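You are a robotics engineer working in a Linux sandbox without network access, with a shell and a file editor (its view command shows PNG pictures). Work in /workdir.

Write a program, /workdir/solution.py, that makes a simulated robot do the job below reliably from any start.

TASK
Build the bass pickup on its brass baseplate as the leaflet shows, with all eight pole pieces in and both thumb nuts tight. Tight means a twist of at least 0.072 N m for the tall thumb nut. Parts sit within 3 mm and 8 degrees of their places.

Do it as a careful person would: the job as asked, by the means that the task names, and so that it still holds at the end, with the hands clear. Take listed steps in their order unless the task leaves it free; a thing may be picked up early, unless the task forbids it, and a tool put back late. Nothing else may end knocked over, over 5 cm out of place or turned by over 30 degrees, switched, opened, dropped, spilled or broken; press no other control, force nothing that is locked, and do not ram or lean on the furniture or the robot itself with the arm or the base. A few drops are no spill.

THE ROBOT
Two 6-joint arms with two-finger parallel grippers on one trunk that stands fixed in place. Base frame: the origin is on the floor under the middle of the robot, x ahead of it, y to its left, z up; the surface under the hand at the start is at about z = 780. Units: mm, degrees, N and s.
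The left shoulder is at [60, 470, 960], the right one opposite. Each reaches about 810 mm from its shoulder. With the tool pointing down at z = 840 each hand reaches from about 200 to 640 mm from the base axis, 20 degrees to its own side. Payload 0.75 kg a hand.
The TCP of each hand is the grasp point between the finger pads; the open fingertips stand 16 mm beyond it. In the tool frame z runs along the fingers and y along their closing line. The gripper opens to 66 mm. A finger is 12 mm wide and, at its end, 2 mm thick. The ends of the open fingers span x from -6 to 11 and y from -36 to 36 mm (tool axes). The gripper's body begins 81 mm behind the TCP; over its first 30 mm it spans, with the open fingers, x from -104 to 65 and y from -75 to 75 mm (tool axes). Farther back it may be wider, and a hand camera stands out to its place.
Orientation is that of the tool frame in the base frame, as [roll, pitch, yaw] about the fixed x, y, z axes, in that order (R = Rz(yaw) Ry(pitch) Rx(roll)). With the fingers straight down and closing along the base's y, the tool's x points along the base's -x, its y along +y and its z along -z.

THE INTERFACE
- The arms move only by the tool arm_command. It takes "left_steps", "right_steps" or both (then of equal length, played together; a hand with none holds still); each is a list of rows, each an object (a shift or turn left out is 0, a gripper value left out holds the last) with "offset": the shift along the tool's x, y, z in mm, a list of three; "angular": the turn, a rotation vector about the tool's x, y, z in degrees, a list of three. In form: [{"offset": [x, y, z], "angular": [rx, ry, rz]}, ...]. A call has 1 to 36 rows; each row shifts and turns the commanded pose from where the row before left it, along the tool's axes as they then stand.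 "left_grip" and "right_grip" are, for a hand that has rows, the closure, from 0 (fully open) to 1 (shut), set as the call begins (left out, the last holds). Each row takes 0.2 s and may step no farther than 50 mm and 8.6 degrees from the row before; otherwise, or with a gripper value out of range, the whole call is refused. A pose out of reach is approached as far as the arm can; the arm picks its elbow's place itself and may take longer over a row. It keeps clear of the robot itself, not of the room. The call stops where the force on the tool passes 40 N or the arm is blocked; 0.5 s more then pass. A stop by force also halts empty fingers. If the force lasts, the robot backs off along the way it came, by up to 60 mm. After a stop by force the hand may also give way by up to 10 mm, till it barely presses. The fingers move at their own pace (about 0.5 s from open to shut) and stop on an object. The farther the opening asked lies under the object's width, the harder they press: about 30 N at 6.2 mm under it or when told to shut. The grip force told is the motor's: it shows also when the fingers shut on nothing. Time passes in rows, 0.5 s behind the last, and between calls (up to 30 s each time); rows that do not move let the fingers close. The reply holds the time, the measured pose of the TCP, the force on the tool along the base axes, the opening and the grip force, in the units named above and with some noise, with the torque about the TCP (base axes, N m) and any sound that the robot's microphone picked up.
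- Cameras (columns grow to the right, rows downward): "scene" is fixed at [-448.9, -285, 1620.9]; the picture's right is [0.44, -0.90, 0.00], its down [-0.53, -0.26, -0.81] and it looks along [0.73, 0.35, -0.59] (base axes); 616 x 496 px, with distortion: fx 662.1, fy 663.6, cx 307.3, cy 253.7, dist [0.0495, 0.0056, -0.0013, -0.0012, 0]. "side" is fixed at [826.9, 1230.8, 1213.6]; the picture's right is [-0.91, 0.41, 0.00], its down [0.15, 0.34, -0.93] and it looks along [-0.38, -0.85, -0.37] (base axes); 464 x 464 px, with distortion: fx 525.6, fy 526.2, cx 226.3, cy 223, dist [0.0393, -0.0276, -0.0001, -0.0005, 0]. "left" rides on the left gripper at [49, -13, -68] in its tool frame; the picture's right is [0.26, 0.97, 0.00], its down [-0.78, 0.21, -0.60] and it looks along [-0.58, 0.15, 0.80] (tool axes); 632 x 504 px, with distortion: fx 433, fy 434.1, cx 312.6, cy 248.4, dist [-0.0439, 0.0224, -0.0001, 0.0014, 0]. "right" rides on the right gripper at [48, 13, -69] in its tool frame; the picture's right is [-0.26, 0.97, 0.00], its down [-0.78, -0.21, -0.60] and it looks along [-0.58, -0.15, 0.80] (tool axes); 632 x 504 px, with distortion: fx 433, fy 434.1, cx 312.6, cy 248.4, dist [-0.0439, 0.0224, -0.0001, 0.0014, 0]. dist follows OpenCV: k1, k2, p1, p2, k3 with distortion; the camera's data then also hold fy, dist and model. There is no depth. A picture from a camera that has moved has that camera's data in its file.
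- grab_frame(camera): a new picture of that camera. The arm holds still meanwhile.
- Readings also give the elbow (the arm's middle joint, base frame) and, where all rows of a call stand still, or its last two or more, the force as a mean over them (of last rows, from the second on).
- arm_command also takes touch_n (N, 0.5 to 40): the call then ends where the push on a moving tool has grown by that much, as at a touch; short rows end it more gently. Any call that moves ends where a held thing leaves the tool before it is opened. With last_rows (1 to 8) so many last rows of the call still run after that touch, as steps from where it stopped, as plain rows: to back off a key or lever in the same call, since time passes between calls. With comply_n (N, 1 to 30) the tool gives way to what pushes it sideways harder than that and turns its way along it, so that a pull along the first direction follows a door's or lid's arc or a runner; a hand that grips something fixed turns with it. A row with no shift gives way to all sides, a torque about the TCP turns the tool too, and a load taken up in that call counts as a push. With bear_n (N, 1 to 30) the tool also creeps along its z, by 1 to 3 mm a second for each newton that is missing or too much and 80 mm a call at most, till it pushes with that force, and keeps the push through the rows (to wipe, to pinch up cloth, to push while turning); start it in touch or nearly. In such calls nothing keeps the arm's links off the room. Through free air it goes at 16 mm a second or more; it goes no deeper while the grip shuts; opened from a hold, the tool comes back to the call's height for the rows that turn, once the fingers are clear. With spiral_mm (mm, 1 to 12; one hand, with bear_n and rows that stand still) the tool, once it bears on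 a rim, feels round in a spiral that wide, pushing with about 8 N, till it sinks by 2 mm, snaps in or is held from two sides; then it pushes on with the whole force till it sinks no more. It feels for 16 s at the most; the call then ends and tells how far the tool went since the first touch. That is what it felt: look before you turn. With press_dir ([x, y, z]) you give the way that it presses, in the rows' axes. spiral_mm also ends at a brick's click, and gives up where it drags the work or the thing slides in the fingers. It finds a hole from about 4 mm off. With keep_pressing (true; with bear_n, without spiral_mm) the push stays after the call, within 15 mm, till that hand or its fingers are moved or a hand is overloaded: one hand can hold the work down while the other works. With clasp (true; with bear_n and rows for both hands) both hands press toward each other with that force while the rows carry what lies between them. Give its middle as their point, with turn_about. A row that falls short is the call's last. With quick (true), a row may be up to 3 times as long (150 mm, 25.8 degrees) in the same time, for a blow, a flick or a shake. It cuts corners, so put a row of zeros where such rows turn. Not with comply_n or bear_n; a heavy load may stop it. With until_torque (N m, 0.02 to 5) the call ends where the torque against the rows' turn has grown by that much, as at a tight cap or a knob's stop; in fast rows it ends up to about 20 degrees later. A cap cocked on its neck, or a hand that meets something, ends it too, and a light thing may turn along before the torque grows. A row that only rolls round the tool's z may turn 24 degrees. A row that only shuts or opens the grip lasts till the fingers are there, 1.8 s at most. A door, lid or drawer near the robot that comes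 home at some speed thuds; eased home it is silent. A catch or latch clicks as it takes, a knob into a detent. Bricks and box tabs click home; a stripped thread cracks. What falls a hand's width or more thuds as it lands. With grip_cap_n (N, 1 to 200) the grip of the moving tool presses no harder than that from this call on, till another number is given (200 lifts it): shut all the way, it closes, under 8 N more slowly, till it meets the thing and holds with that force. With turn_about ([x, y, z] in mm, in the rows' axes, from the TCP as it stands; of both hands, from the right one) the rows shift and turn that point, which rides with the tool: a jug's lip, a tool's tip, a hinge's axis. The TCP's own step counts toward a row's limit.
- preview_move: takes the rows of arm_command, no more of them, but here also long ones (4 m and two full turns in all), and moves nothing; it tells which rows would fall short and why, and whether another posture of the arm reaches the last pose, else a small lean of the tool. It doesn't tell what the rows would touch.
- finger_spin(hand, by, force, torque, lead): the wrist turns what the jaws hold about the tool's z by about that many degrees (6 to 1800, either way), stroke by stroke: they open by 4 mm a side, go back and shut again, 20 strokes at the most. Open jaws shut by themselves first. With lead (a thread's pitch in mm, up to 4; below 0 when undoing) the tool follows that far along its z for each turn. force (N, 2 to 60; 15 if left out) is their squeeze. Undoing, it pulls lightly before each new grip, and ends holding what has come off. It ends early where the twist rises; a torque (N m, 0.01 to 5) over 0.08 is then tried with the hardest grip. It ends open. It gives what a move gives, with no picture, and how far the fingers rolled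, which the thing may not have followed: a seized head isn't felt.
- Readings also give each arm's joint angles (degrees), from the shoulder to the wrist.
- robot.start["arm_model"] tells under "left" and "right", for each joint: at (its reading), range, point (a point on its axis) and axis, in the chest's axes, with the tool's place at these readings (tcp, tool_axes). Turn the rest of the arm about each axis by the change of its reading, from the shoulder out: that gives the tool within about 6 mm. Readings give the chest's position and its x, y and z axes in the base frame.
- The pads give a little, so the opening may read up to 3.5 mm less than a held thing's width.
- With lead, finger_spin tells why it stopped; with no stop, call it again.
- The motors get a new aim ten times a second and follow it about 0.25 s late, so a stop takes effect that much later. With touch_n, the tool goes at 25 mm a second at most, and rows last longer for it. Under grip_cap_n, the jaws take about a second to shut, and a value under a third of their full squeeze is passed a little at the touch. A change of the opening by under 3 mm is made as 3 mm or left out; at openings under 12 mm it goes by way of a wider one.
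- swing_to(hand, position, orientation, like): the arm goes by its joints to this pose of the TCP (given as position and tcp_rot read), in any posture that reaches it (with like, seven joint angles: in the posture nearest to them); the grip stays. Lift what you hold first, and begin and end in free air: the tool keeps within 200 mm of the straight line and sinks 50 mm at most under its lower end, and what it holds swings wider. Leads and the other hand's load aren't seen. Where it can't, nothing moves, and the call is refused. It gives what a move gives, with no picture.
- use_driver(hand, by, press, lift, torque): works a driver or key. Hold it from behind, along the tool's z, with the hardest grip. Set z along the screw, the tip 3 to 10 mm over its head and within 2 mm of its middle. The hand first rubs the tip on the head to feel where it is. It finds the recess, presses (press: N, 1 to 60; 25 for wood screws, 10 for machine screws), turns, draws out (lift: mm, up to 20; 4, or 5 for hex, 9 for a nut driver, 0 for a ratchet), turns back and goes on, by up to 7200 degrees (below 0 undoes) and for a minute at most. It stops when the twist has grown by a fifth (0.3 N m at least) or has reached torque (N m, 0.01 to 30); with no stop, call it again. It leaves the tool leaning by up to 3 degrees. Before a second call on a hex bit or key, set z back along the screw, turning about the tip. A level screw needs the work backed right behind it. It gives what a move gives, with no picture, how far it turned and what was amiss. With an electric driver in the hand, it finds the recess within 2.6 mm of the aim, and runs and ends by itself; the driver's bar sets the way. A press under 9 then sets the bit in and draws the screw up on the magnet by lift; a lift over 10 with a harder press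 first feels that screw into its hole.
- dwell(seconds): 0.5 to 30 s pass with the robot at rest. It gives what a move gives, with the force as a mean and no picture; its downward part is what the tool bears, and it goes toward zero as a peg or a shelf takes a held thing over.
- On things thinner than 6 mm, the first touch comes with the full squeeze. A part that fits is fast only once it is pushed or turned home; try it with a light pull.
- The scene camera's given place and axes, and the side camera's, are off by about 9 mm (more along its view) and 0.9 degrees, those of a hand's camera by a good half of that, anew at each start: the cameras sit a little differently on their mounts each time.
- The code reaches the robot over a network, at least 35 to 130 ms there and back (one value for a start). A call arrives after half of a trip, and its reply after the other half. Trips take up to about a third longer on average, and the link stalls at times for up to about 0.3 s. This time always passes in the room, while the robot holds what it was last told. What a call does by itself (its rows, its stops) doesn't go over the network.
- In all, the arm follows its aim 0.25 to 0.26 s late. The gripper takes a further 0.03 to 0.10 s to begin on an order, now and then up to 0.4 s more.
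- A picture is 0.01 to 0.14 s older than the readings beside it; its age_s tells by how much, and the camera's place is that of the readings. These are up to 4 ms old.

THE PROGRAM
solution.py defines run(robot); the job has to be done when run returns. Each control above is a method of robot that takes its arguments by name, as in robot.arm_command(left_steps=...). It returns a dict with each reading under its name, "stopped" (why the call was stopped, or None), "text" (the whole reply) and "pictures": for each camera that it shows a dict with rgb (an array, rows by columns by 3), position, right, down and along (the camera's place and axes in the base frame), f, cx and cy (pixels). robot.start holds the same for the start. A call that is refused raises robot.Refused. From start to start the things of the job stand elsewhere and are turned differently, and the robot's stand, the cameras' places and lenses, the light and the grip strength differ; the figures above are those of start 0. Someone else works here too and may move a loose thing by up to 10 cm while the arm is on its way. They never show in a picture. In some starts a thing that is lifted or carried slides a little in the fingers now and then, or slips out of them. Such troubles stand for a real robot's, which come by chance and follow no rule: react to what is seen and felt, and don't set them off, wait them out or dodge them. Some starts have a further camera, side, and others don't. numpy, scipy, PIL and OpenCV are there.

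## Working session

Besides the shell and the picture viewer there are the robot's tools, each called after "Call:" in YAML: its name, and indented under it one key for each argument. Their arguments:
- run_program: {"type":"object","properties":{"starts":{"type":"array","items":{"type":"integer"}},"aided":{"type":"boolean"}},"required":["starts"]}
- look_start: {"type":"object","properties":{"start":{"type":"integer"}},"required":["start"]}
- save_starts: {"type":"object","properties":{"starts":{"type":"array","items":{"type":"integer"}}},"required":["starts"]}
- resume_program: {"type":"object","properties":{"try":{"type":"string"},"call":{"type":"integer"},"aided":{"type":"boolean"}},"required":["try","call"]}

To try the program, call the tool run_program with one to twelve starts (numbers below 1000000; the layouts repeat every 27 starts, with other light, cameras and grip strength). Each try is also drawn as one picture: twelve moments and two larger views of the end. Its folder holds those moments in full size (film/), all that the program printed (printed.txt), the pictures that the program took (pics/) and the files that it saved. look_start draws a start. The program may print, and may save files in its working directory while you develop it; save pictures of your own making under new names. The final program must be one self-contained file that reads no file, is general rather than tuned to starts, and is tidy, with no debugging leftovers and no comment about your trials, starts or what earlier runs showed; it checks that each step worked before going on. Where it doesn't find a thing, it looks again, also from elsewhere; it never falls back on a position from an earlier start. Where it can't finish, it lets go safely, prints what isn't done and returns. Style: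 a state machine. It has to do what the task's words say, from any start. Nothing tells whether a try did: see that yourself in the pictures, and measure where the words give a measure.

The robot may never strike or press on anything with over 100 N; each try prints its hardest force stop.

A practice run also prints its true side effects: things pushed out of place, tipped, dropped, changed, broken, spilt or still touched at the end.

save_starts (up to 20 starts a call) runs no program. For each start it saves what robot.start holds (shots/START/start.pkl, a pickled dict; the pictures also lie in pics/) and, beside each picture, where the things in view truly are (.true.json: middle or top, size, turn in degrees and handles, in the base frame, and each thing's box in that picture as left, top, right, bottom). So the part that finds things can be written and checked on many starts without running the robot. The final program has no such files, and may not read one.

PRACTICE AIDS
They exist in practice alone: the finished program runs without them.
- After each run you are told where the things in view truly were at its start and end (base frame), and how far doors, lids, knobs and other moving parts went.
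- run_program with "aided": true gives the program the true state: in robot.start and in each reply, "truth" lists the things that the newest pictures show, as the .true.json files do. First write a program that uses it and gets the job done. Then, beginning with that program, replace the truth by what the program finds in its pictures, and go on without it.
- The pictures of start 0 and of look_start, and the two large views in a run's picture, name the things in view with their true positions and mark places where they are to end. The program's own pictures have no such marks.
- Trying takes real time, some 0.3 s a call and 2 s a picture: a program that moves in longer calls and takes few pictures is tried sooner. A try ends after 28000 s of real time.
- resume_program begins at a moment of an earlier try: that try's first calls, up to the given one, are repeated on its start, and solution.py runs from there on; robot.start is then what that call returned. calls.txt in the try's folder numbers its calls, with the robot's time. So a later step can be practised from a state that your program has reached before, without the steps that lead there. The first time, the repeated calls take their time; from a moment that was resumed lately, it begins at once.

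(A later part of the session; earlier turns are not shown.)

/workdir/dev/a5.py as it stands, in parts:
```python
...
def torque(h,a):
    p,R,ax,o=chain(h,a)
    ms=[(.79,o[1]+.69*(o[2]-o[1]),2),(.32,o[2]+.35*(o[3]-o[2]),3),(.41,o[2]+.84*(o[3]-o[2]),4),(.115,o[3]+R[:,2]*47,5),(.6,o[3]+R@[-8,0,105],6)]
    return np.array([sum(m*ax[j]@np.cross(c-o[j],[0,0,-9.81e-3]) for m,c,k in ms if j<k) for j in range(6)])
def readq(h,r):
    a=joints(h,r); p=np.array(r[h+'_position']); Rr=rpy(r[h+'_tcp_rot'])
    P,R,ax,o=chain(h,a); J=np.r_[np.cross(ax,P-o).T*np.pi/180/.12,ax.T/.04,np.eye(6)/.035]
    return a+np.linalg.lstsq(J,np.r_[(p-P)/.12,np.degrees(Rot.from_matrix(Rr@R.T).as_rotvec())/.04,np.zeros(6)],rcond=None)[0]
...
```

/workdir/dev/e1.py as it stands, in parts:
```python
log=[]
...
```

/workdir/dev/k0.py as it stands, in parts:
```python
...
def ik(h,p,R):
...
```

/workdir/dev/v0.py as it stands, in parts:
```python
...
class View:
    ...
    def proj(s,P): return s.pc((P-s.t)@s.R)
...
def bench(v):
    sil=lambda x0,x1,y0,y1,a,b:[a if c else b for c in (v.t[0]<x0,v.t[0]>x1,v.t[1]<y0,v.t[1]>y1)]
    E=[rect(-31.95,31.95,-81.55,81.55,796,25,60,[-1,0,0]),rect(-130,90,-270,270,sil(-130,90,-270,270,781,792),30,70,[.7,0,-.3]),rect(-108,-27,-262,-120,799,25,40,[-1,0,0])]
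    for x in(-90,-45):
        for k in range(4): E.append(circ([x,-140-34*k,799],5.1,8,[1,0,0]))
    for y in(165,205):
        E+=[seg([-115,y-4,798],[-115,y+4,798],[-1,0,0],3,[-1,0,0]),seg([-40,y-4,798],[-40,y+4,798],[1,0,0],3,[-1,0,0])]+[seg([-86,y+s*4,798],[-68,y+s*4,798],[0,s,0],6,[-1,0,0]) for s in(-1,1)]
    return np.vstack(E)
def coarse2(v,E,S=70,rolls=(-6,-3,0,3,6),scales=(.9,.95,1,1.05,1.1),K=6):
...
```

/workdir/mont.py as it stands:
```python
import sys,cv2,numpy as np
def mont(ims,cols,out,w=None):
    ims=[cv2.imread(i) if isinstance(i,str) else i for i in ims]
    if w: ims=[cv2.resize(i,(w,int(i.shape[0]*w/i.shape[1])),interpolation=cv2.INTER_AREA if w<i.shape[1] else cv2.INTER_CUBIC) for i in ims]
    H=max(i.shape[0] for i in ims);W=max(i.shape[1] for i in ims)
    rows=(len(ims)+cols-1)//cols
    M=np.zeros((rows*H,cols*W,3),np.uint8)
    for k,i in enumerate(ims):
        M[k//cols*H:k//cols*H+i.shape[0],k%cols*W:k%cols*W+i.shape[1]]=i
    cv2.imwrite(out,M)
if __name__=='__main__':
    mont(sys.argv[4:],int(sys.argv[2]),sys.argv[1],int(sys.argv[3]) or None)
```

View /workdir/v/a.png

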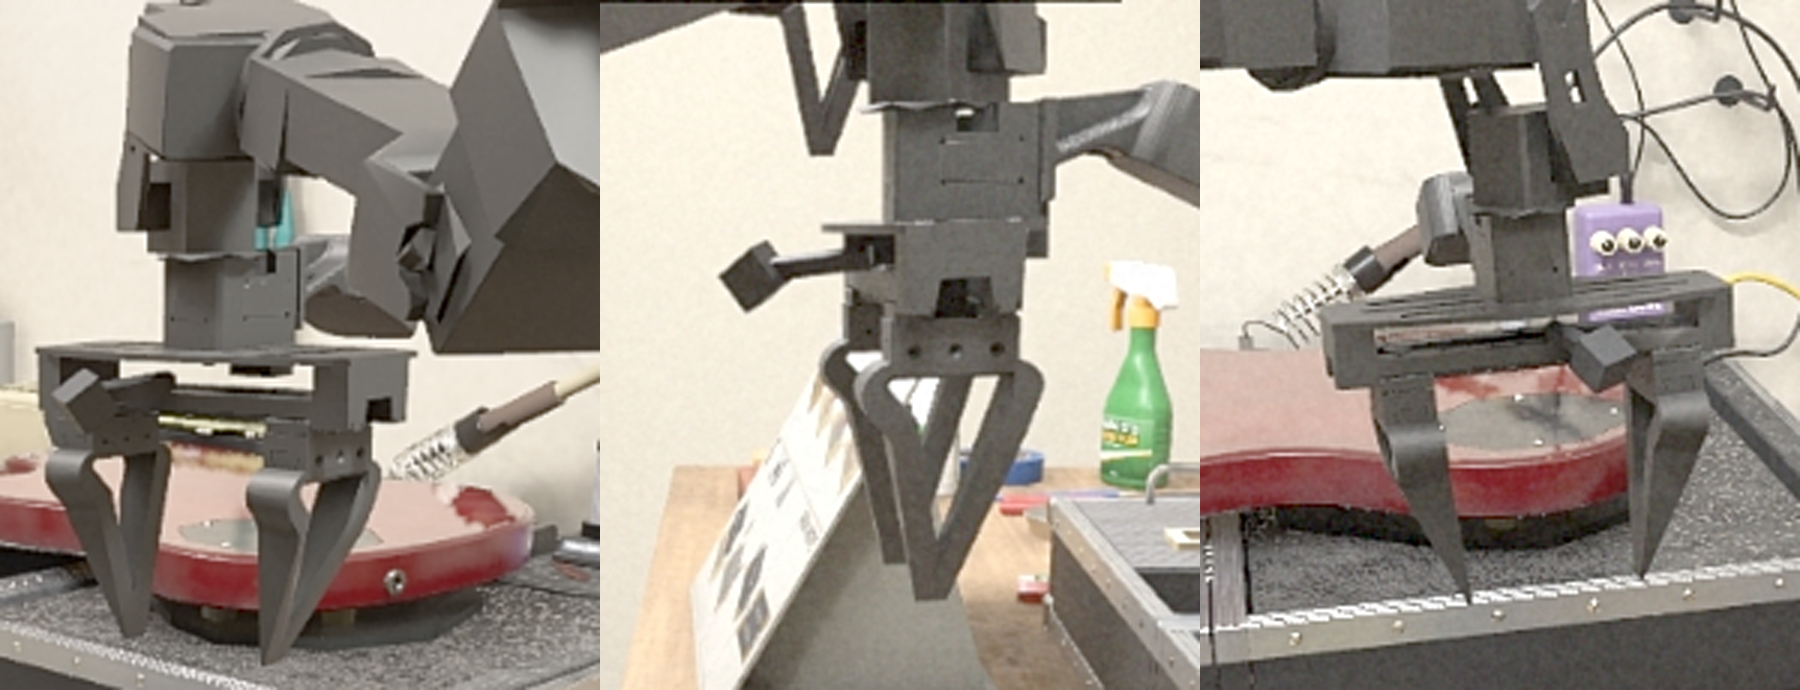

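```bash
cd /workdir; cat > dev/a9.py <<'E'
from a5 import *
np.set_printoptions(precision=3)
for s in (0,3,9,10):
    L=pickle.load(open(f'runs/005_start{s}/log.pkl','rb')); h=L[0][2]
    M=[(readq(h,e[5]),ik(h,e[3],e[4]),e[2]) for e in L if e[0]=='move' and e[1]==h]
    q=np.array([m[0] for m in M]); c=np.array([m[1] for m in M]); T=np.array([torque(h,x) for x in q])
    print(s,'quant',np.abs(np.exp(2j*np.pi*q/(360/4096)).mean(0)))
    dq=np.diff(q,axis=0); e=(q-c)[1:]; T=T[1:]
    for j in range(6):
        m=(np.abs(dq[:,j])>2)&(q[1:,2]>40); sg=np.sign(dq[m,j]); A=np.c_[np.ones(m.sum()),T[m,j],sg,sg*np.abs(T[m,j])]
        r=least_squares(lambda x:np.r_[A@x-e[m,j],x*.01],np.zeros(4),loss='soft_l1',f_scale=.05); print('  j',j,m.sum(),r.x,'mad',round(1.48*np.median(np.abs(r.fun)),3),'rms',r.fun.std().round(3),'T',T[:,j].min().round(2),T[:,j].max().round(2))
    if s==10:
        for a,b,t in list(zip(np.diff(c,axis=0),dq,M[1:]))[-44:-14]: print(a[[0,1,2,4]],b[[0,1,2,4]],(t[0]-t[1])[[0,1,2,4]])
E
python3 dev/a9.py
```

```text
0 quant [0.163 0.104 0.132 0.237 0.065 0.145]
  j 0 27 [-0.172  0.    -0.104  0.   ] mad 0.127 rms 0.225 T 0.0 0.0
  j 1 26 [-0.485  0.152 -0.287 -0.065] mad 0.192 rms 0.368 T 2.47 8.49
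  j 2 30 [-0.937  0.337 -0.778  0.146] mad 0.167 rms 0.652 T 2.47 3.51
  j 3 28 [ 0.471 -0.791 -0.119 -0.718] mad 0.22 rms 0.308 T -0.3 0.18
  j 4 32 [ 0.029  0.688 -0.341  1.475] mad 0.216 rms 0.454 T -0.17 0.29
  j 5 23 [-0.159 -8.085 -0.231 -3.167] mad 0.148 rms 0.302 T -0.03 0.02
3 quant [0.384 0.083 0.198 0.24  0.212 0.237]
  j 0 26 [ 0.034  0.    -0.01   0.   ] mad 0.127 rms 0.199 T 0.0 0.0
  j 1 30 [ 0.853 -0.046  0.782 -0.205] mad 0.217 rms 0.322 T 4.27 8.54
  j 2 32 [-0.57   0.146 -1.258  0.272] mad 0.507 rms 0.539 T 3.06 3.63
  j 3 31 [-0.216 -0.766 -0.142 -0.172] mad 0.078 rms 0.197 T -0.22 0.35
  j 4 31 [ 0.294  0.747 -0.502  2.895] mad 0.308 rms 0.384 T -0.05 0.32
  j 5 28 [ 0.081  2.476 -0.172 -5.581] mad 0.164 rms 0.362 T -0.03 0.03
9 quant [0.337 0.156 0.126 0.375 0.101 0.282]
  j 0 26 [0.004 0.    0.084 0.   ] mad 0.118 rms 0.161 T 0.0 0.0
  j 1 25 [-0.937  0.198 -0.976  0.025] mad 0.364 rms 0.307 T 4.57 8.97
  j 2 30 [ 6.137 -1.8   -3.179  0.83 ] mad 0.334 rms 0.492 T 3.19 3.78
  j 3 29 [ 0.214  0.194 -0.227  0.492] mad 0.136 rms 0.129 T -0.41 0.28
  j 4 30 [ 0.435 -1.017  0.085 -1.011] mad 0.175 rms 0.34 T -0.08 0.38
  j 5 25 [ 0.099  2.158 -0.212 -4.995] mad 0.171 rms 0.209 T -0.02 0.03
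10 quant [0.183 0.098 0.12  0.132 0.095 0.242]
  j 0 25 [0.108 0.    0.101 0.   ] mad 0.133 rms 0.164 T 0.0 0.0
  j 1 27 [-1.503  0.268 -2.298  0.202] mad 0.175 rms 0.377 T 4.66 8.95
  j 2 29 [-1.732  0.43   4.156 -1.306] mad 0.341 rms 0.635 T 3.14 3.68
  j 3 26 [-0.024 -0.473  0.122 -1.172] mad 0.168 rms 0.245 T -0.28 0.31
  j 4 29 [ 0.296 -0.945  0.029 -1.323] mad 0.163 rms 0.356 T -0.17 0.28
  j 5 26 [ 0.307  3.293 -0.469 19.833] mad 0.139 rms 0.237 T -0.02 0.02
[0. 0. 0. 0.] [ 0.018  0.021  0.024 -0.006] [ 0.017 -0.401  0.067  0.162]
[ 0.     0.422 -0.774  0.353] [ 0.004  0.287 -0.166  0.026] [ 0.02  -0.536  0.676 -0.164]
[ 0.     0.426 -0.784  0.358] [ 0.003  0.574 -1.134  0.576] [ 0.023 -0.388  0.325  0.053]
[-0.     0.431 -0.794  0.363] [-0.025  0.646 -0.935  0.265] [-0.002 -0.173  0.185 -0.045]
[ 0.     0.436 -0.805  0.369] [ 0.029  0.438 -0.77   0.343] [ 0.027 -0.172  0.22  -0.071]
[-0.    -0.436  0.805 -0.369] [0. 0. 0. 0.] [ 0.027  0.264 -0.586  0.298]
[ 0.    -0.431  0.794 -0.363] [ 0.008  0.023  0.584 -0.204] [ 0.035  0.719 -0.796  0.458]
[ 0.    -0.426  0.784 -0.358] [-0.012 -0.043  0.926 -0.386] [ 0.023  1.102 -0.654  0.43 ]
[ 0.    -0.422  0.774 -0.353] [ 0.01  -0.007  0.736 -0.329] [ 0.033  1.517 -0.693  0.453]
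[ 0.    -0.417  0.765 -0.348] [ 0.012 -0.281  0.837 -0.364] [ 0.046  1.653 -0.62   0.437]
[ 0.    -0.413  0.756 -0.343] [-0.01  -0.314  0.589 -0.31 ] [ 0.036  1.752 -0.787  0.47 ]
[ 0.    -0.409  0.747 -0.338] [ 0.034 -0.533  0.811 -0.306] [ 0.07   1.628 -0.724  0.502]
[ 0.    -0.405  0.739 -0.334] [-0.017 -0.33   0.722 -0.377] [ 0.053  1.703 -0.74   0.459]
[ 0.     0.814 -1.486  0.672] [-0.004 -0.046 -0.31   0.186] [ 0.049  0.843  0.435 -0.027]
[ 0.     0.83  -1.521  0.69 ] [ 0.009 -0.015 -1.499  0.656] [ 0.058 -0.002  0.456 -0.062]
[ 0.22   0.001 -0.001  0.001] [ 0.002 -0.009 -0.012  0.029] [-0.159 -0.012  0.446 -0.034]
[ 0.22   0.002 -0.004  0.002] [ 0.2    0.003 -0.193  0.185] [-0.178 -0.011  0.257  0.149]
[ 0.22   0.004 -0.007  0.004] [ 0.25  -0.01  -0.17   0.033] [-0.148 -0.025  0.095  0.178]
[ 0.22   0.006 -0.01   0.006] [ 0.236  0.032 -0.04  -0.002] [-0.132  0.002  0.065  0.17 ]
[-0.22  -0.006  0.01  -0.006] [ 0.017  0.036 -0.086  0.083] [ 0.105  0.043 -0.031  0.259]
[-0.22  -0.004  0.007 -0.004] [-0.008  0.004 -0.006 -0.004] [ 0.317  0.051 -0.045  0.259]
[-0.22  -0.002  0.004 -0.002] [-0.206  0.017 -0.    -0.021] [ 0.331  0.07  -0.049  0.241]
[-0.22  -0.001  0.001 -0.001] [-0.244 -0.01  -0.013  0.003] [ 0.306  0.06  -0.063  0.244]
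[-0.22   0.001 -0.001  0.001] [-0.339 -0.009  0.048 -0.053] [ 0.187  0.051 -0.014  0.19 ]
[-0.22   0.002 -0.004  0.002] [-0.152 -0.003 -0.01  -0.001] [ 0.254  0.046 -0.02   0.187]
[-0.22   0.004 -0.007  0.004] [-0.274  0.031 -0.023 -0.023] [ 0.2    0.072 -0.035  0.16 ]
[-0.22   0.006 -0.01   0.006] [-0.186  0.007 -0.18   0.132] [ 0.233  0.074 -0.205  0.287]
[ 0.439 -0.01   0.018 -0.01 ] [ 0.071 -0.027 -0.104  0.169] [-0.135  0.056 -0.326  0.465]
[ 0.439 -0.003  0.006 -0.003] [ 0.46   0.042 -0.081 -0.004] [-0.114  0.101 -0.413  0.464]
[ 0.    -0.141 -0.145  0.285] [ 0.     0.    -0.028  0.104] [-0.114  0.242 -0.297  0.283]
```

```bash
cd /workdir
cat > dev/a10.py <<'E'
from v0 import *
import json
def box(im,v,b,col,z):
    P=np.array([[x,y,zz] for x in b[0:2] for y in b[2:4] for zz in b[4:6]],float)
    for i in range(8):
        for k in(1,2,4):
            if i&k==0:
                Q=np.linspace(P[i],P[i|k],40); q=(Q-v.t)@v.R; ok=(q[:,2]>10)&(np.abs(q[:,:2]).max(1)<1.2*q[:,2]); u=v.proj(Q)[ok]
                if len(u)>1: cv2.polylines(im,[np.round(u*z).astype(np.int32)],False,col,1,cv2.LINE_AA)
B=[(130,470,-150,1000,780,860),(175,450,-90,400,860,930),(-135,60,317,737,780,1045),(-130,90,-270,270,780,792),(90,150,-420,-350,780,860)]
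I=[]
for s in (5,11,2,9,12,22):
    d=pickle.load(open(f'shots/{s}/start.pkl','rb')); th=[t for f in('scene','side','left','right') for t in json.load(open(f'shots/{s}/pics/000_{f}.true.json'))['things']]
    m=np.array([t['centre'] for t in th if t['name']=='bar magnet']); O=np.array([m[:,0].min()+100,m[0,1]-185,0])
    p=d['pictures']['scene']; p['position']=p['position']-O; v=View(p); v.free[:]=True
    coarse2(v,bench(v),S=30,rolls=(-1,0,1),scales=(1,),K=2)
    im=np.ascontiguousarray(v.rgb[...,::-1])
    for b,c in zip(B,[(0,255,0),(255,255,0),(255,0,255),(0,255,255),(0,0,255)]): box(im,v,b,c,1)
    I.append(im)
mont(I,3,'v/a.png')
E
python3 dev/a10.py
```

```text
(no output)
```

View /workdir/v/a.png

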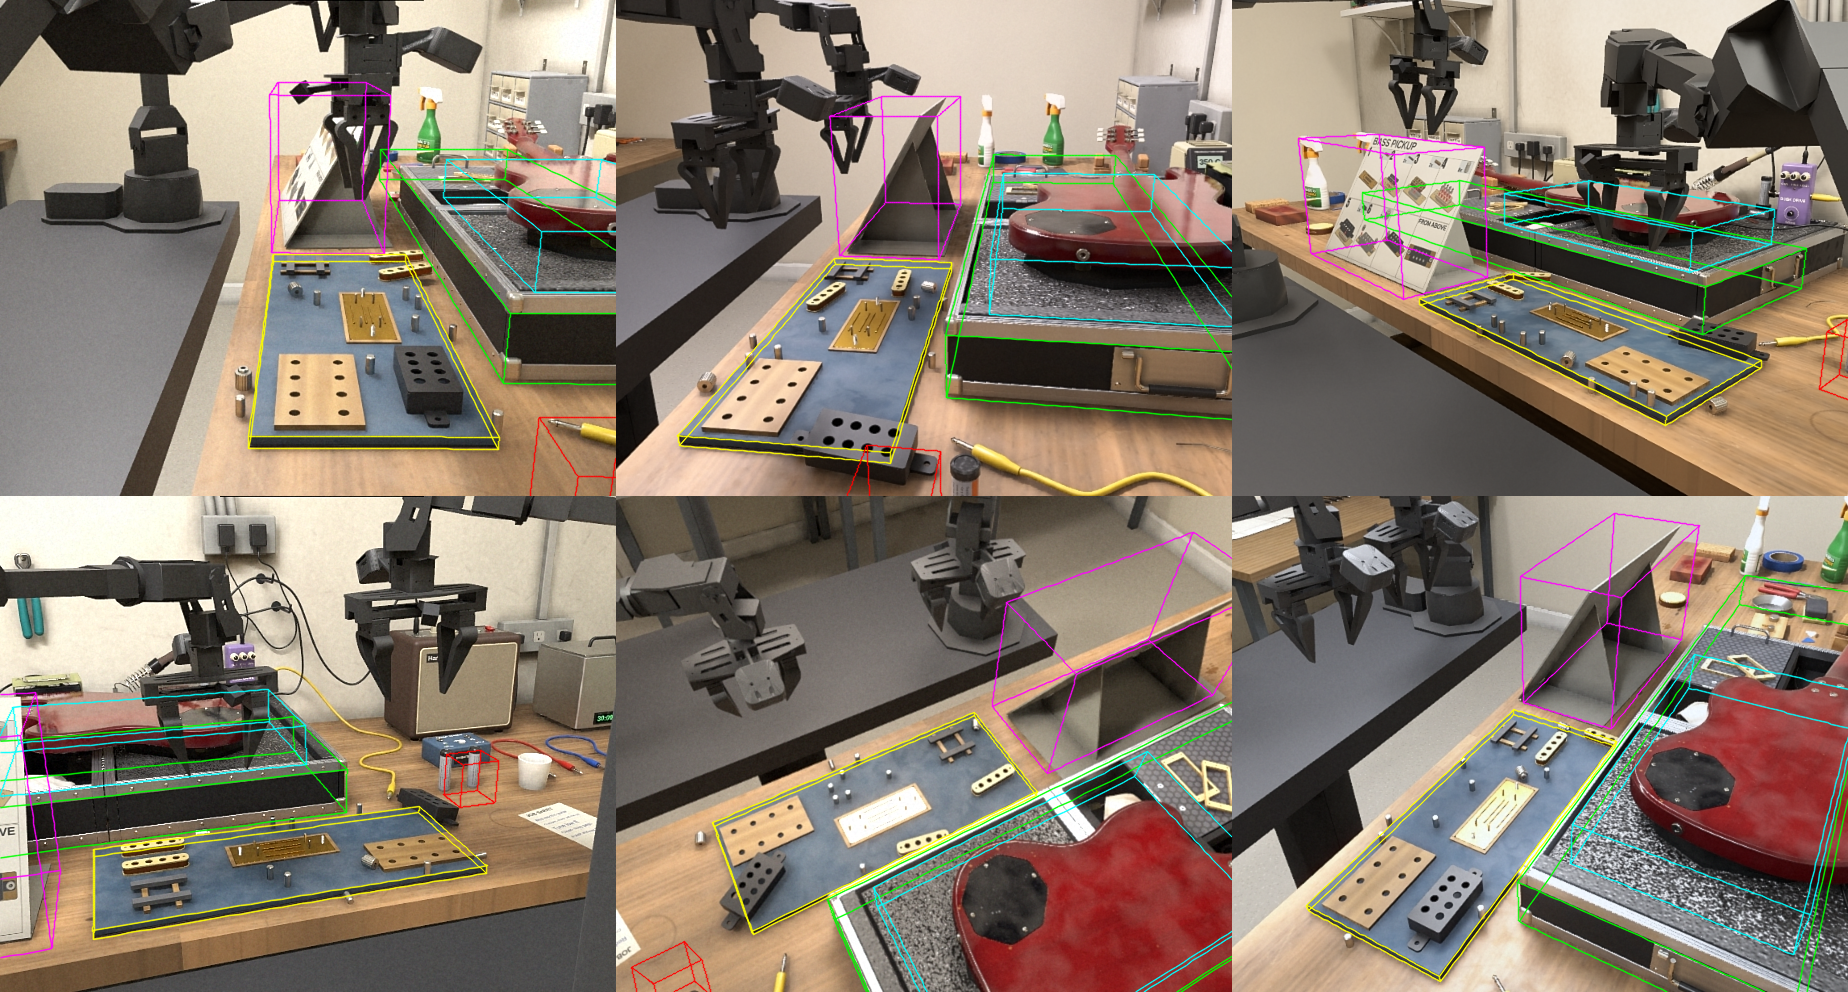

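```bash
cd /workdir
mkdir -p src; cat > src/1_geom.py <<'E'
"""Builds the bass pickup: two magnets, two coils, eight pole pieces, the cover, two thumb nuts.

All planning is done in the bench frame: the base frame shifted sideways so that its z axis
goes through the middle of the baseplate. Each arm is calibrated against the work board with
its hand camera, the parts are found by fitting their outlines to the pictures, and a state
machine fetches and fits them one by one, checking each step. Units: mm, degrees, N and s.
"""
import cv2
import numpy as np
from scipy.spatial import ConvexHull
from scipy.spatial.transform import Rotation

# ---------------------------------------------------------------- geometry

X, Y, Z = np.eye(3)


def turn(axis, degrees):
    """Rotation matrices about a unit axis."""
    a = np.radians(np.asarray(degrees, float))[..., None, None]
    k = np.cross(np.eye(3), axis)
    return np.eye(3) + np.sin(a) * k + (1 - np.cos(a)) * (k @ k)


def pose(rotation=np.eye(3), position=(0, 0, 0)):
    """Homogeneous 4 x 4 poses."""
    rotation, position = np.asarray(rotation, float), np.asarray(position, float)
    T = np.zeros(np.broadcast_shapes(rotation.shape[:-2], position.shape[:-1]) + (4, 4))
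    T[..., :3, :3], T[..., :3, 3], T[..., 3, 3] = rotation, position, 1
    return T


def shift(x=0.0, y=0.0, z=0.0):
    return pose(position=(x, y, z))


def inverse(T):
    return np.linalg.inv(T)


def carry(T, points):
    """Points (n x 3) taken through one pose or through many."""
    return points @ np.swapaxes(T[..., :3, :3], -1, -2) + T[..., None, :3, 3]


def nudge(T, step):
    """T shifted by step[:3] and turned about its own origin by step[3:], in the outer axes."""
    return pose(Rotation.from_rotvec(step[3:], degrees=True).as_matrix() @ T[..., :3, :3], T[..., :3, 3] + step[:3])


def difference(A, B):
    """The step that nudges A to B."""
    rotation = B[..., :3, :3] @ np.swapaxes(A[..., :3, :3], -1, -2)
    return np.concatenate([B[..., :3, 3] - A[..., :3, 3], Rotation.from_matrix(rotation).as_rotvec(degrees=True)], -1)


def unit(v):
    return v / (np.linalg.norm(v, axis=-1, keepdims=True) + 1e-12)


def angle(a, b):
    return np.degrees(np.arccos(np.clip((unit(a) * unit(b)).sum(-1), -1, 1)))


def aligning(a, b):
    """The shortest rotation that takes direction a to direction b."""
    return turn(unit(np.cross(a, b)), angle(a, b))


def spread(T, shifts, turns):
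    """Information matrix of a pose from its standard deviations along and about the axes of T."""
    axes = np.kron(np.eye(2), T[:3, :3])
    sigma = np.concatenate([np.broadcast_to(shifts, 3), np.broadcast_to(turns, 3)])
    return axes @ np.diag(1.0 / sigma ** 2) @ axes.T

E
cat > src/2_shapes.py <<'E'

# ---------------------------------------------------------------- shapes

TABLE_Z, BOARD_Z, PLATE_Z, PIN_TOP_Z = 780.0, 792.0, 795.0, 809.0
BOARD = (-130.0, 90.0, -270.0, 270.0)
FRAME = (-31.95, 31.95, -81.55, 81.55)
BLOCK = (-108.0, -27.0, -262.0, -120.0)
ROWS = (-11.5, 11.5)
HOLES = (-28.5, -9.5, 9.5, 28.5)
PIN_Y, STUD_Y = 39.5, 64.0
MAGNET_H, COIL_H, POLE_H, COVER_H, EAR_H, NUT_H = 7.0, 13.0, 20.0, 23.5, 3.0, 22.0
POLE_R, NUT_R, COLLAR_R, COLLAR_H = 4.75, 9.0, 6.0, 4.0

# Tones: how the colour changes from the inside of an edge to its outside.
ANY, DARKER, LIGHTER = (0, 0, 0), (-0.4, -0.4, -0.2), (0.4, 0.4, 0.2)
OFF_WOOD, ONTO_WOOD, OFF_BLUE = (-1, 0, 0), (1, 0, 0), (0.7, 0, -0.3)


def rounded(x0, x1, y0, y1, r=0.0):
    """Corners of a rectangle with rounded corners, anticlockwise."""
    if not r:
        return np.array([(x1, y1), (x0, y1), (x0, y0), (x1, y0)], float)
    arcs = np.radians(90 * np.arange(4)[:, None] + np.linspace(0, 90, 6 if r > 4 else 3))
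    return (rounded(x0 + r, x1 - r, y0 + r, y1 - r)[:, None] + r * np.stack([np.cos(arcs), np.sin(arcs)], -1)).reshape(-1, 2)


def circle(r, x=0.0, y=0.0, n=24):
    """Corners of a polygon whose sides touch the circle."""
    a = 2 * np.pi * np.arange(n) / n
    return np.array([x, y]) + r / np.cos(np.pi / n) * np.c_[np.cos(a), np.sin(a)]


def at_height(outline, z):
    return np.c_[outline, np.full(len(outline), float(z))]


class Hull:
    """A convex solid."""

    def __init__(self, corners):
        self.corners = np.asarray(corners, float)
        self.planes = np.unique(ConvexHull(self.corners).equations.round(5), axis=0)

    def hides(self, eye, points, margin):
        """Which points the solid, grown by margin, hides from the eye."""
        start = self.planes[:, :3] @ eye + self.planes[:, 3] - margin
        rate = (points - eye) @ self.planes[:, :3].T
        crossing = -start / np.where(np.abs(rate) < 1e-9, 1e-9, rate)
        enter = np.where(rate < 0, crossing, 0).max(1)
        leave = np.where(rate >= 0, crossing, 1).min(1)
        return enter < np.minimum(leave, 1)


class Shape:
    """A thing as the cameras see it: convex solids and a table of sample points on its edges.

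    A sample lies between two faces. It shows when either face is turned to the eye or, for a
    contour, when just one is. Samples that are not 'exact' are never used to measure a pose.
    """

    def __init__(self, pitch):
        self.pitch, self.hulls, self.table = pitch, [], np.zeros((0, 18))

    def edge(self, a, b, face, side, tone=ANY, contour=False, exact=True):
        a, b = np.array(a, float), np.array(b, float)
        length = np.linalg.norm(b - a)
        n = max(1, round(length / self.pitch))
        points = a + np.outer((np.arange(n) + 0.5) / n, b - a)
        rest = np.r_[unit(b - a), face, side, tone, length / n, contour, exact]
        self.table = np.vstack([self.table, np.c_[points, np.tile(rest, (n, 1))]])

    def rim(self, outline, z, up, **style):
        """The edge round a level face, which looks up (1) or down (-1)."""
        corners = at_height(outline, z)
        for a, b in zip(corners, np.roll(corners, -1, 0)):
            self.edge(a, b, up * Z, unit(np.cross(b - a, Z)), **style)

    def hole(self, r, x, y, z, up, tone=DARKER, exact=True):
        corners = at_height(circle(r, x, y, 16 if r > 3 else 8), z)
        for a, b in zip(corners, np.roll(corners, -1, 0)):
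            self.edge(a, b, up * Z, up * Z + 1e-3 * unit(np.cross(Z, b - a)), tone, exact=exact)

    def solid(self, outline, z0, z1):
        self.hulls.append(Hull(np.vstack([at_height(outline, z0), at_height(outline, z1)])))

    def walls(self, outline, z0, z1, exact=True):
        """The upright contours of a prism."""
        corners = at_height(outline, 0)
        normals = unit(np.cross(np.roll(corners, -1, 0) - corners, Z))
        for corner, before, after in zip(corners, np.roll(normals, 1, 0), normals):
            self.edge(corner + z0 * Z, corner + z1 * Z, before, after, contour=True, exact=exact)

    def prism(self, outline, z0, z1, exact=True):
        self.solid(outline, z0, z1)
        self.rim(outline, z1, 1, exact=exact)
        self.rim(outline, z0, -1, exact=exact)
        self.walls(outline, z0, z1, exact)

    def showing(self, eye):
        """The rows of the table that an eye at this place in the shape's frame sees."""
        t = self.table
        sight = eye - t[:, :3]
        first, second = (sight * t[:, 6:9]).sum(1) > 0, (sight * t[:, 9:12]).sum(1) > 0
        t = t[np.where(t[:, 16] > 0, first != second, first | second)]
        for hull in self.hulls:
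            t = t[~hull.hides(eye, t[:, :3], -0.25)]
        return t


def bench_shape():
    s = Shape(3.0)
    s.solid(rounded(*FRAME), BOARD_Z, PLATE_Z)
    s.rim(rounded(*FRAME), 796, 1, tone=OFF_WOOD)
    s.solid(rounded(*BLOCK), BOARD_Z, 799)
    s.rim(rounded(*BLOCK), 799, 1, tone=OFF_WOOD)
    for x in (-90, -45):
        for y in (-140, -174, -208, -242):
            s.hole(5.1, x, y, 799, 1, OFF_WOOD)
            s.hole(5.1, x, y, BOARD_Z, 1, exact=False)
    for y in (165, 205):
        s.solid(rounded(-115, -40, y - 4, y + 4), BOARD_Z, 798)
        s.rim(rounded(-115, -40, y - 4, y + 4), 798, 1, tone=OFF_WOOD)
        s.rim(rounded(-115, -40, y - 4, y + 4), BOARD_Z, -1, exact=False)
    s.rim(rounded(*FRAME), BOARD_Z, -1, exact=False)
    s.rim(rounded(*BLOCK), BOARD_Z, -1, exact=False)
    s.rim(rounded(-27.3, 27.3, -75.4, 75.4), 795.5, 1, exact=False)
    for x in (-19.2, -3.9, 3.9, 19.2):
        s.prism(rounded(x - 0.75, x + 0.75, -30, 30), PLATE_Z, PLATE_Z + 2, exact=False)
    for sign in (-1, 1):
        s.prism(circle(2.5, 0, sign * STUD_Y, 8), PLATE_Z, PIN_TOP_Z, exact=False)
        for x in ROWS:
            s.prism(circle(1.5, x, sign * PIN_Y, 6), PLATE_Z, PIN_TOP_Z, exact=False)
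    s.pitch = 4.0
    s.solid(rounded(*BOARD), TABLE_Z, BOARD_Z)
    s.rim(rounded(*BOARD), BOARD_Z, 1, tone=OFF_BLUE, contour=True)
    s.rim(rounded(*BOARD), TABLE_Z + 1, -1, tone=OFF_BLUE, contour=True)
    s.rim(rounded(*BOARD), BOARD_Z, 1, exact=False)
    return s


def magnet_shape():
    s = Shape(2.0)
    s.prism(rounded(-37, 37, -6, 6), 0, MAGNET_H)
    return s


def coil_shape():
    s = Shape(2.5)
    flange = rounded(-46, 46, -11, 11, 9)
    s.solid(rounded(-44, 44, -9.5, 9.5, 8), 0, COIL_H)
    for face, inner, up in ((COIL_H, COIL_H - 1.5, 1), (0, 1.5, -1)):
        s.solid(flange, face, inner)
        s.rim(flange, face, up)
        s.rim(flange, inner, -up, exact=False)
        for x in HOLES:
            s.hole(5.05, x, 0, face, up)
        for x in (-PIN_Y, PIN_Y):
            s.hole(1.8, x, 0, face, up)
    return s


def pole_shape():
    s = Shape(1.5)
    s.prism(circle(POLE_R), 0.7, POLE_H - 0.7)
    s.solid(circle(POLE_R - 0.7, n=12), 0, POLE_H)
    s.rim(circle(POLE_R - 0.7, n=16), POLE_H, 1)
    s.rim(circle(POLE_R - 0.7, n=16), 0, -1)
    return s


def cover_shape():
    s = Shape(3.0)
    s.prism(rounded(-49.7, 49.7, -26, 26, 3), 0, COVER_H)
    s.prism(rounded(-73, 73, -9, 9, 4), 0, EAR_H)
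    for x in HOLES:
        for y in ROWS:
            s.hole(5.4, x, y, COVER_H, 1, ANY)
    for x in (-STUD_Y, STUD_Y):
        s.hole(2.7, x, 0, EAR_H, 1, ANY)
    return s


def nut_shape():
    s = Shape(1.8)
    s.prism(circle(NUT_R), COLLAR_H, NUT_H)
    s.prism(circle(COLLAR_R), 0, COLLAR_H)
    s.hole(2.8, 0, 0, NUT_H, 1, ANY)
    s.hole(2.8, 0, 0, 0, -1, ANY)
    return s


BENCH = bench_shape()

# A finger, for one on the tool's +y side with the jaws shut: the four corners of its tip and of
# its root (near and far from the camera, inner and outer), and the block that carries it.
TIP_X, TIP_Z, FULL_GAP = 3.7, 16.0, 66.0
FINGER = np.array([(8.7, 0, 16), (8.7, 1.3, 16), (-1.3, 0, 16), (-1.3, 1.3, 16),
                   (22, 6, -44), (22, 20, -44), (-24, 6, -44), (-24, 20, -44)], float)
KNUCKLE = np.array([(x, y, z) for x in (-27, 27) for y in (0, 24) for z in (-40, -80)], float)


def finger_hulls(gap):
    return [Hull((corners + [0, gap / 2, 0]) * [1, side, 1]) for corners in (FINGER, KNUCKLE) for side in (-1, 1)]


def finger_shape(gap):
    """The edges of both fingers that stand against the background in the hand camera."""
    s = Shape(1.0)
    for side in (-1, 1):
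        c = (FINGER + [0, gap / 2, 0]) * [1, side, 1]
        for a, b, out in ((c[0], c[2], Z), (c[1], (c[1] + c[5]) / 2, X + side * Y), (c[2], (c[2] + c[6]) / 2, -X - side * Y)):
            s.edge(a + unit(b - a), b - unit(b - a), X - Z, X - Z + 1e-3 * out, LIGHTER)
    return s

E
cat > src/3_vision.py <<'E'

# ---------------------------------------------------------------- pictures

BINS = 12


class Trace:
    """Edge samples as one picture shows them: points, pixels, and normals that point outward."""

    def __init__(self, points, pixels, normals, tones, lengths):
        self.points, self.pixels, self.normals, self.tones, self.lengths = points, pixels, normals, tones, lengths

    def __len__(self):
        return len(self.points)

    def bins(self, count=BINS, period=np.pi):
        return np.round(np.arctan2(self.normals[:, 1], self.normals[:, 0]) * count / period).astype(int) % count


class View:
    """A picture, the pose T of its camera, and the fingers in front of it."""

    def __init__(self, picture):
        self.rgb = np.asarray(picture["rgb"])[..., :3]
        self.focal = np.array([picture["f"], picture.get("fy", picture["f"])])
        self.centre = np.array([picture["cx"], picture["cy"]])
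        self.lens = np.array(picture.get("dist", np.zeros(5)), float)
        axes = np.array([picture[name] for name in ("right", "down", "along")]).T
        self.T = pose(Rotation.from_matrix(axes).as_matrix(), picture["position"])
        self.image = cv2.GaussianBlur(self.rgb.astype(np.float32), (0, 0), 0.6)
        self.fingers, self.mount = [], np.eye(4)

    @property
    def eye(self):
        return self.T[:3, 3]

    def depth(self, points):
        return (points - self.eye) @ self.T[:3, 2]

    def project(self, points):
        q = (points - self.eye) @ self.T[:3, :3]
        x, y = (np.clip(q[..., k] / np.maximum(q[..., 2], 1e-3), -1.5, 1.5) for k in (0, 1))
        k1, k2, p1, p2, k3 = self.lens
        r = x * x + y * y
        gain = 1 + r * (k1 + r * (k2 + r * k3))
        bent = [x * gain + 2 * p1 * x * y + p2 * (r + 2 * x * x), y * gain + p1 * (r + 2 * y * y) + 2 * p2 * x * y]
        return np.stack(bent, -1) * self.focal + self.centre

    def within(self, pixels, border=4):
        return ((pixels > border) & (pixels < np.array(self.rgb.shape[1::-1]) - 1 - border)).all(-1)

    def sees(self, points, others=(), margin=0.7):
        """Which points are in the picture and hidden neither by a finger nor by the (shape, pose) pairs."""
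        seen = self.within(self.project(points)) & (self.depth(points) > 10)
        tool = self.T @ inverse(self.mount)
        for hulls, T, grown in [(self.fingers, tool, margin)] + [(s.hulls, T, -0.3) for s, T in others]:
            back = inverse(T)
            eye, local = carry(back, self.eye[None])[0], carry(back, points)
            for hull in hulls:
                seen[seen] = ~hull.hides(eye, local[seen], grown)
        return seen

    def trace(self, shape, T, others=(), exact=True, margin=0.7, clip=True):
        rows = shape.showing(carry(inverse(T), self.eye[None])[0])
        if exact:
            rows = rows[rows[:, 17] > 0]
        points = carry(T, rows[:, :3])
        if clip:
            seen = self.sees(points, others, margin)
            rows, points = rows[seen], points[seen]
        pixels = self.project(points)
        along = unit(self.project(points + 0.1 * rows[:, 3:6] @ T[:3, :3].T) - pixels)
        side = rows[:, 9:12] - rows[:, 6:9] * (rows[:, 9:12] * rows[:, 6:9]).sum(1, keepdims=True) / \
            (rows[:, 6:9] ** 2).sum(1, keepdims=True)
        outward = self.project(points + 0.1 * unit(side) @ T[:3, :3].T) - pixels
        normals = along[:, ::-1] * [-1, 1]
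        normals *= np.where((normals * outward).sum(1) < 0, -1, 1)[:, None]
        return Trace(points, pixels, normals, rows[:, 12:15], rows[:, 15])

    def nearest_edges(self, trace, reach):
        """For each sample, how far along its normal the picture has an edge (nan: none within reach)."""
        steps = np.arange(-reach - 1, reach + 1.1, 0.5)
        profile = 0
        for aside in (-1, 0, 1):
            start = trace.pixels + aside * trace.normals[:, ::-1] * [-1, 1]
            grid = (start[:, None] + steps[:, None] * trace.normals[:, None]).astype(np.float32)
            profile = profile + cv2.remap(self.image, grid[..., 0], grid[..., 1], cv2.INTER_CUBIC,
                                          borderMode=cv2.BORDER_REPLICATE) / 3
        slope = profile[:, 2:] - profile[:, :-2]
        power = np.where(trace.tones.any(1)[:, None], (slope * trace.tones[:, None]).sum(2), np.sqrt((slope ** 2).mean(2)))
        before, here, after, steps = power[:, :-2], power[:, 1:-1], power[:, 2:], steps[2:-2]
        merit = np.where((here >= before) & (here > after) & (here > 3), np.sqrt(np.abs(here)) * np.exp(-(steps / reach) ** 2), 0)
        best = (np.arange(len(merit)), merit.argmax(1))
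        bend = np.minimum(before[best] - 2 * here[best] + after[best], -1e-6)
        return np.where(merit[best] > 0, steps[best[1]] + 0.25 * (before[best] - after[best]) / bend, np.nan)

    def leverage(self, trace, pivot):
        """Pixels along each normal for a step of the thing: mm along and degrees about the axes."""
        slope = np.stack([((self.project(trace.points + 0.01 * e) - trace.pixels) * trace.normals).sum(1) for e in (X, Y, Z)], 1) * 100
        return np.c_[slope, np.radians(np.cross(trace.points - pivot, slope))]

    def edge_strength(self):
        """Thin edges: their strength from 0 to 1, and their direction as a bin."""
        level = 16 * np.sqrt(cv2.GaussianBlur(self.image, (0, 0), 0.6) + 8)
        gx, gy = cv2.Scharr(level, -1, 1, 0) / 32, cv2.Scharr(level, -1, 0, 1) / 32
        direction = 0.5 * np.arctan2(2 * (gx * gy).mean(2), (gx * gx - gy * gy).mean(2))
        size = np.sqrt((gx * gx + gy * gy).mean(2))
        v, u = np.indices(size.shape, np.float32)
        for sign in (-1, 1):
            beside = cv2.remap(size, u + sign * np.cos(direction), v + sign * np.sin(direction), cv2.INTER_LINEAR)
            peak = size >= beside if sign < 0 else peak & (size >= beside)
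        floor = 0.8 + 2 * np.percentile(size, 30)
        return peak * np.clip(size / floor - 1, 0, 1), np.round(direction * BINS / np.pi).astype(int) % BINS


class Fit:
    """A measured pose, what the pictures tell about it, and how many samples met an edge."""

    def __init__(self, T, information, seen, met):
        self.T, self.information, self.seen, self.met = T, information, seen, met
        self.share = met / max(seen, 1)
        self.merit = met - 0.5 * seen


def fit_pose(views, shape, T, prior, reaches, others=(), expected=None, pivot=None, margin=0.7):
    """Moves a shape until its edges lie on those of the pictures.

    prior is the information about the step from the expected pose, taken about the pivot.
    """
    expected = T if expected is None else expected
    handle = np.eye(4) if pivot is None else inverse(expected) @ shift(*pivot)
    for reach in reaches:
        levers, misses, seen = [np.zeros((0, 6))], [np.zeros(0)], 0
        for view in views:
            trace = view.trace(shape, T, others, margin=margin)
            if len(trace):
                miss = view.nearest_edges(trace, reach)
                found = np.isfinite(miss)
                levers.append(view.leverage(trace, (T @ handle)[:3, 3])[found])
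                misses.append(miss[found])
                seen += len(trace)
        levers, misses = np.vstack(levers), np.concatenate(misses)
        pull, step, noise = prior @ difference(T @ handle, expected @ handle), np.zeros(6), max(reach / 3, 0.6)
        for scale in (2.0, 1.0, 0.7, 0.7):
            weights = 1 / (1 + ((misses - levers @ step) / (scale * noise)) ** 2) / noise ** 2
            information = levers.T @ (levers * weights[:, None])
            step = np.linalg.solve(information + prior, levers.T @ (weights * misses) + pull)
        T = nudge(T @ handle, step) @ inverse(handle)
    return Fit(T, information, seen, int((np.abs(misses - levers @ step) < 1.0).sum()))


def bench_guesses(view, span):
    """Poses of the bench that bring its outline onto the borders between blue and wood."""
    image, trace = view.image, view.trace(BENCH, np.eye(4))
    if len(trace) < 30:
        return []
    warmth = cv2.GaussianBlur(np.clip(warm(image) / 0.06, -1, 1), (0, 0), 1.5)[::2, ::2]
    gx, gy = cv2.Sobel(warmth, -1, 1, 0), cv2.Sobel(warmth, -1, 0, 1)
    size, pad = np.hypot(gx, gy) + 1e-6, span // 2 + 40
    votes = [np.maximum((gx * np.cos(a) + gy * np.sin(a)) / size, 0) ** 8 * np.minimum(size / 2.5, 1)
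             for a in np.arange(24, dtype=np.float32) * np.pi / 12]
    votes = [np.pad(cv2.GaussianBlur(cv2.dilate(v, np.ones((3, 3))), (0, 0), 1), pad) for v in votes]
    bins = (trace.bins(24, 2 * np.pi) + np.where(trace.tones[:, 0] < 0, 12, 0)) % 24
    middle, matches = trace.pixels.mean(0), []
    for roll in (-6, -3, 0, 3, 6):
        for scale in (0.9, 0.95, 1, 1.05, 1.1):
            pixels = (trace.pixels - middle) @ turn(Z, roll)[:2, :2].T * scale + middle
            total = np.zeros((span + 1, span + 1), np.float32)
            for (u, v), b in zip(np.round(pixels / 2).astype(int) + pad - span // 2, bins):
                total += votes[b][v:v + span + 1, u:u + span + 1]
            best = np.unravel_index(total.argmax(), total.shape)
            matches.append((total[best], pixels + 2 * (np.array(best[::-1]) - span // 2)))
    guesses = []
    for _, pixels in sorted(matches, key=lambda m: -m[0])[:6]:
        T = shift(*view.eye)
        for _ in range(3):
            points = carry(T @ shift(*-view.eye), trace.points)
            now = view.project(points)
            levers = np.vstack([view.leverage(Trace(points, now, np.tile(n, (len(now), 1)), None, None), T[:3, 3]) for n in np.eye(2)])
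            damping = spread(T, 12.0, 4.0) * 500
            pull = damping @ difference(T, shift(*view.eye))
            T = nudge(T, np.linalg.solve(levers.T @ levers + damping, levers.T @ (pixels - now).T.ravel() + pull))
        guesses.append(T @ shift(*-view.eye))
    return guesses


def warm(image):
    """Below zero on the blue board, above it on wood and brass."""
    return (image[..., 0] - image[..., 2]) / (image.sum(-1) + 20)


def find_bench(views):
    """Roughly where the baseplate is in the base frame, from the pattern of blue and wood."""
    cell, reach = 5, np.array([150, 300])
    x, y = np.meshgrid(*[np.arange(-r, r + 1, cell) for r in reach], indexing="ij")

    def inside(box):
        return (x > box[0]) & (x < box[1]) & (y > box[2]) & (y < box[3])

    pattern = np.where(inside(BOARD) & ~inside(FRAME) & ~inside(BLOCK), -1, 1).astype(np.float32)
    used = (x < 115).astype(np.float32)
    corner = np.array([240, -340]) - reach
    x, y = np.meshgrid(np.arange(corner[0], 800, cell), np.arange(corner[1], 760, cell), indexing="ij")
    points, total = np.stack([x, y, np.full(x.shape, BOARD_Z)], -1), 0
    for view in views:
        pixels = view.project(points).astype(np.float32)
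        colour = cv2.remap(cv2.GaussianBlur(view.image, (0, 0), 1), pixels[..., 0], pixels[..., 1], cv2.INTER_LINEAR)
        valid = (view.within(pixels) & (view.depth(points) > 50) & (colour.max(-1) > 60)).astype(np.float32)
        value = np.clip(warm(colour), -0.15, 0.25) * valid

        def summed(a, b):
            return cv2.matchTemplate(a, b, cv2.TM_CCORR)

        n = summed(valid, used) + 1
        mean_value, mean_pattern = summed(value, used) / n, summed(valid, pattern * used) / n
        joint = summed(value, pattern * used) / n - mean_value * mean_pattern
        variances = np.maximum(summed(value ** 2, used) / n - mean_value ** 2, 1e-3) * np.maximum(1 - mean_pattern ** 2, 0.3)
        total = total + cv2.GaussianBlur(np.maximum(joint, 0) ** 2 / variances * np.sqrt(n / used.sum()), (0, 0), 2)
    best = np.unravel_index(total.argmax(), total.shape)
    return np.r_[corner + reach + cell * np.array(best), 0.0], total[best]

E
cat > dev/t1.py <<'E'
import sys,pickle,json,time; sys.path.insert(0,'/workdir')
for f in ('1_geom','2_shapes','3_vision'): exec(open(f'src/{f}.py').read())
np.set_printoptions(suppress=True,linewidth=200,precision=2)
E=[]
for s in range(40):
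    d=pickle.load(open(f'shots/{s}/start.pkl','rb')); th=[t for f in('scene','side','left','right') for t in json.load(open(f'shots/{s}/pics/000_{f}.true.json'))['things']]
    m=np.array([t['centre'] for t in th if t['name']=='bar magnet']); O=np.array([m[:,0].min()+100,m[0,1]-185,0])
    o,q=find_bench([View(d['pictures'][k]) for k in('scene','left','right')]); o2,q2=find_bench([View(d['pictures'][k]) for k in('scene',)]); E.append(np.r_[(o-O)[:2],q,(o2-O)[:2],q2])
E=np.array(E); print(E.T.round(1)); print(len(BENCH.table),len(BENCH.hulls))
d=pickle.load(open(f'shots/3/start.pkl','rb')); v=View(d['pictures']['scene'])
for x in (140,160,180,200): print(x,v.project(np.array([[x,0,833.],[x,470,833]])).round())
E
python3 dev/t1.py
```

```text
[[-20.    0.    0.  -10.    5.   -5.  -15.   -5.    5.  -20.  -35.    0.    5.  -15.  -10.  -15.    0.  -10.   -5.  -10.   10.   -5.   15.   -5.    0.    0.    0.  -10.   -5.   10.   -5.    0.
   -5.   -5.    0.    5.    5.    5.   -5.    0. ]
 [ -5.  -10.  -10.    0.    5.    0.    0.   15.    0.    0.  -10.   -5.    5.    5.  -10.    0.   20.    0.   15.   10.    5.    5.   10.    0.   10.    0.    5.   25.   10.   -5.   -5.   -5.
    0.    5.  -10.    0.   15.    5.    0.    0. ]
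 [  0.7   0.8   0.8   0.9   0.9   0.7   1.    0.4   0.6   0.9   0.5   1.    0.9   0.9   1.1   0.7   1.    0.7   0.8   1.    0.8   0.9   0.8   0.9   0.7   0.6   1.1   0.6   0.7   0.6   1.    1.
    0.8   0.9   0.8   0.7   0.8   0.9   0.9   0.9]
 [-30.    0.    5.  -20.   10.    0.  -15.   60.   15.  -25.  -40.   -5.   10.  -25.   -5.  -20.    5.  -25.   -5.  -15.   10.  -15.   20.   10.   10.  -30.    5.  -15.   -5.   20.   -5.   -5.
   -5.   -5.    0.   15.    5.    5.    0.    0. ]
 [  0.  -25.   -5.    5.    0.   20.    5.  -75.  -35.   10.  -10.   -5.    5.   10.  -15.    5.   25.    5.    5.   15.    5.   15.    5.  -10.    0.   -5.    0.   45.   20.    0.  -10.  -10.
    0.   15.  -20.    0.   20.   10.   20.    0. ]
 [  0.5   0.5   0.4   0.5   0.4   0.4   0.5   0.3   0.4   0.4   0.5   0.4   0.4   0.5   0.5   0.5   0.4   0.5   0.4   0.4   0.4   0.4   0.4   0.4   0.4   0.4   0.4   0.4   0.4   0.4   0.4   0.5
    0.4   0.3   0.5   0.4   0.4   0.5   0.4   0.5]]
2984 15
140 [[297. 287.]
 [137. 301.]]
160 [[297. 281.]
 [139. 295.]]
180 [[296. 275.]
 [141. 289.]]
200 [[296. 270.]
 [143. 282.]]
```

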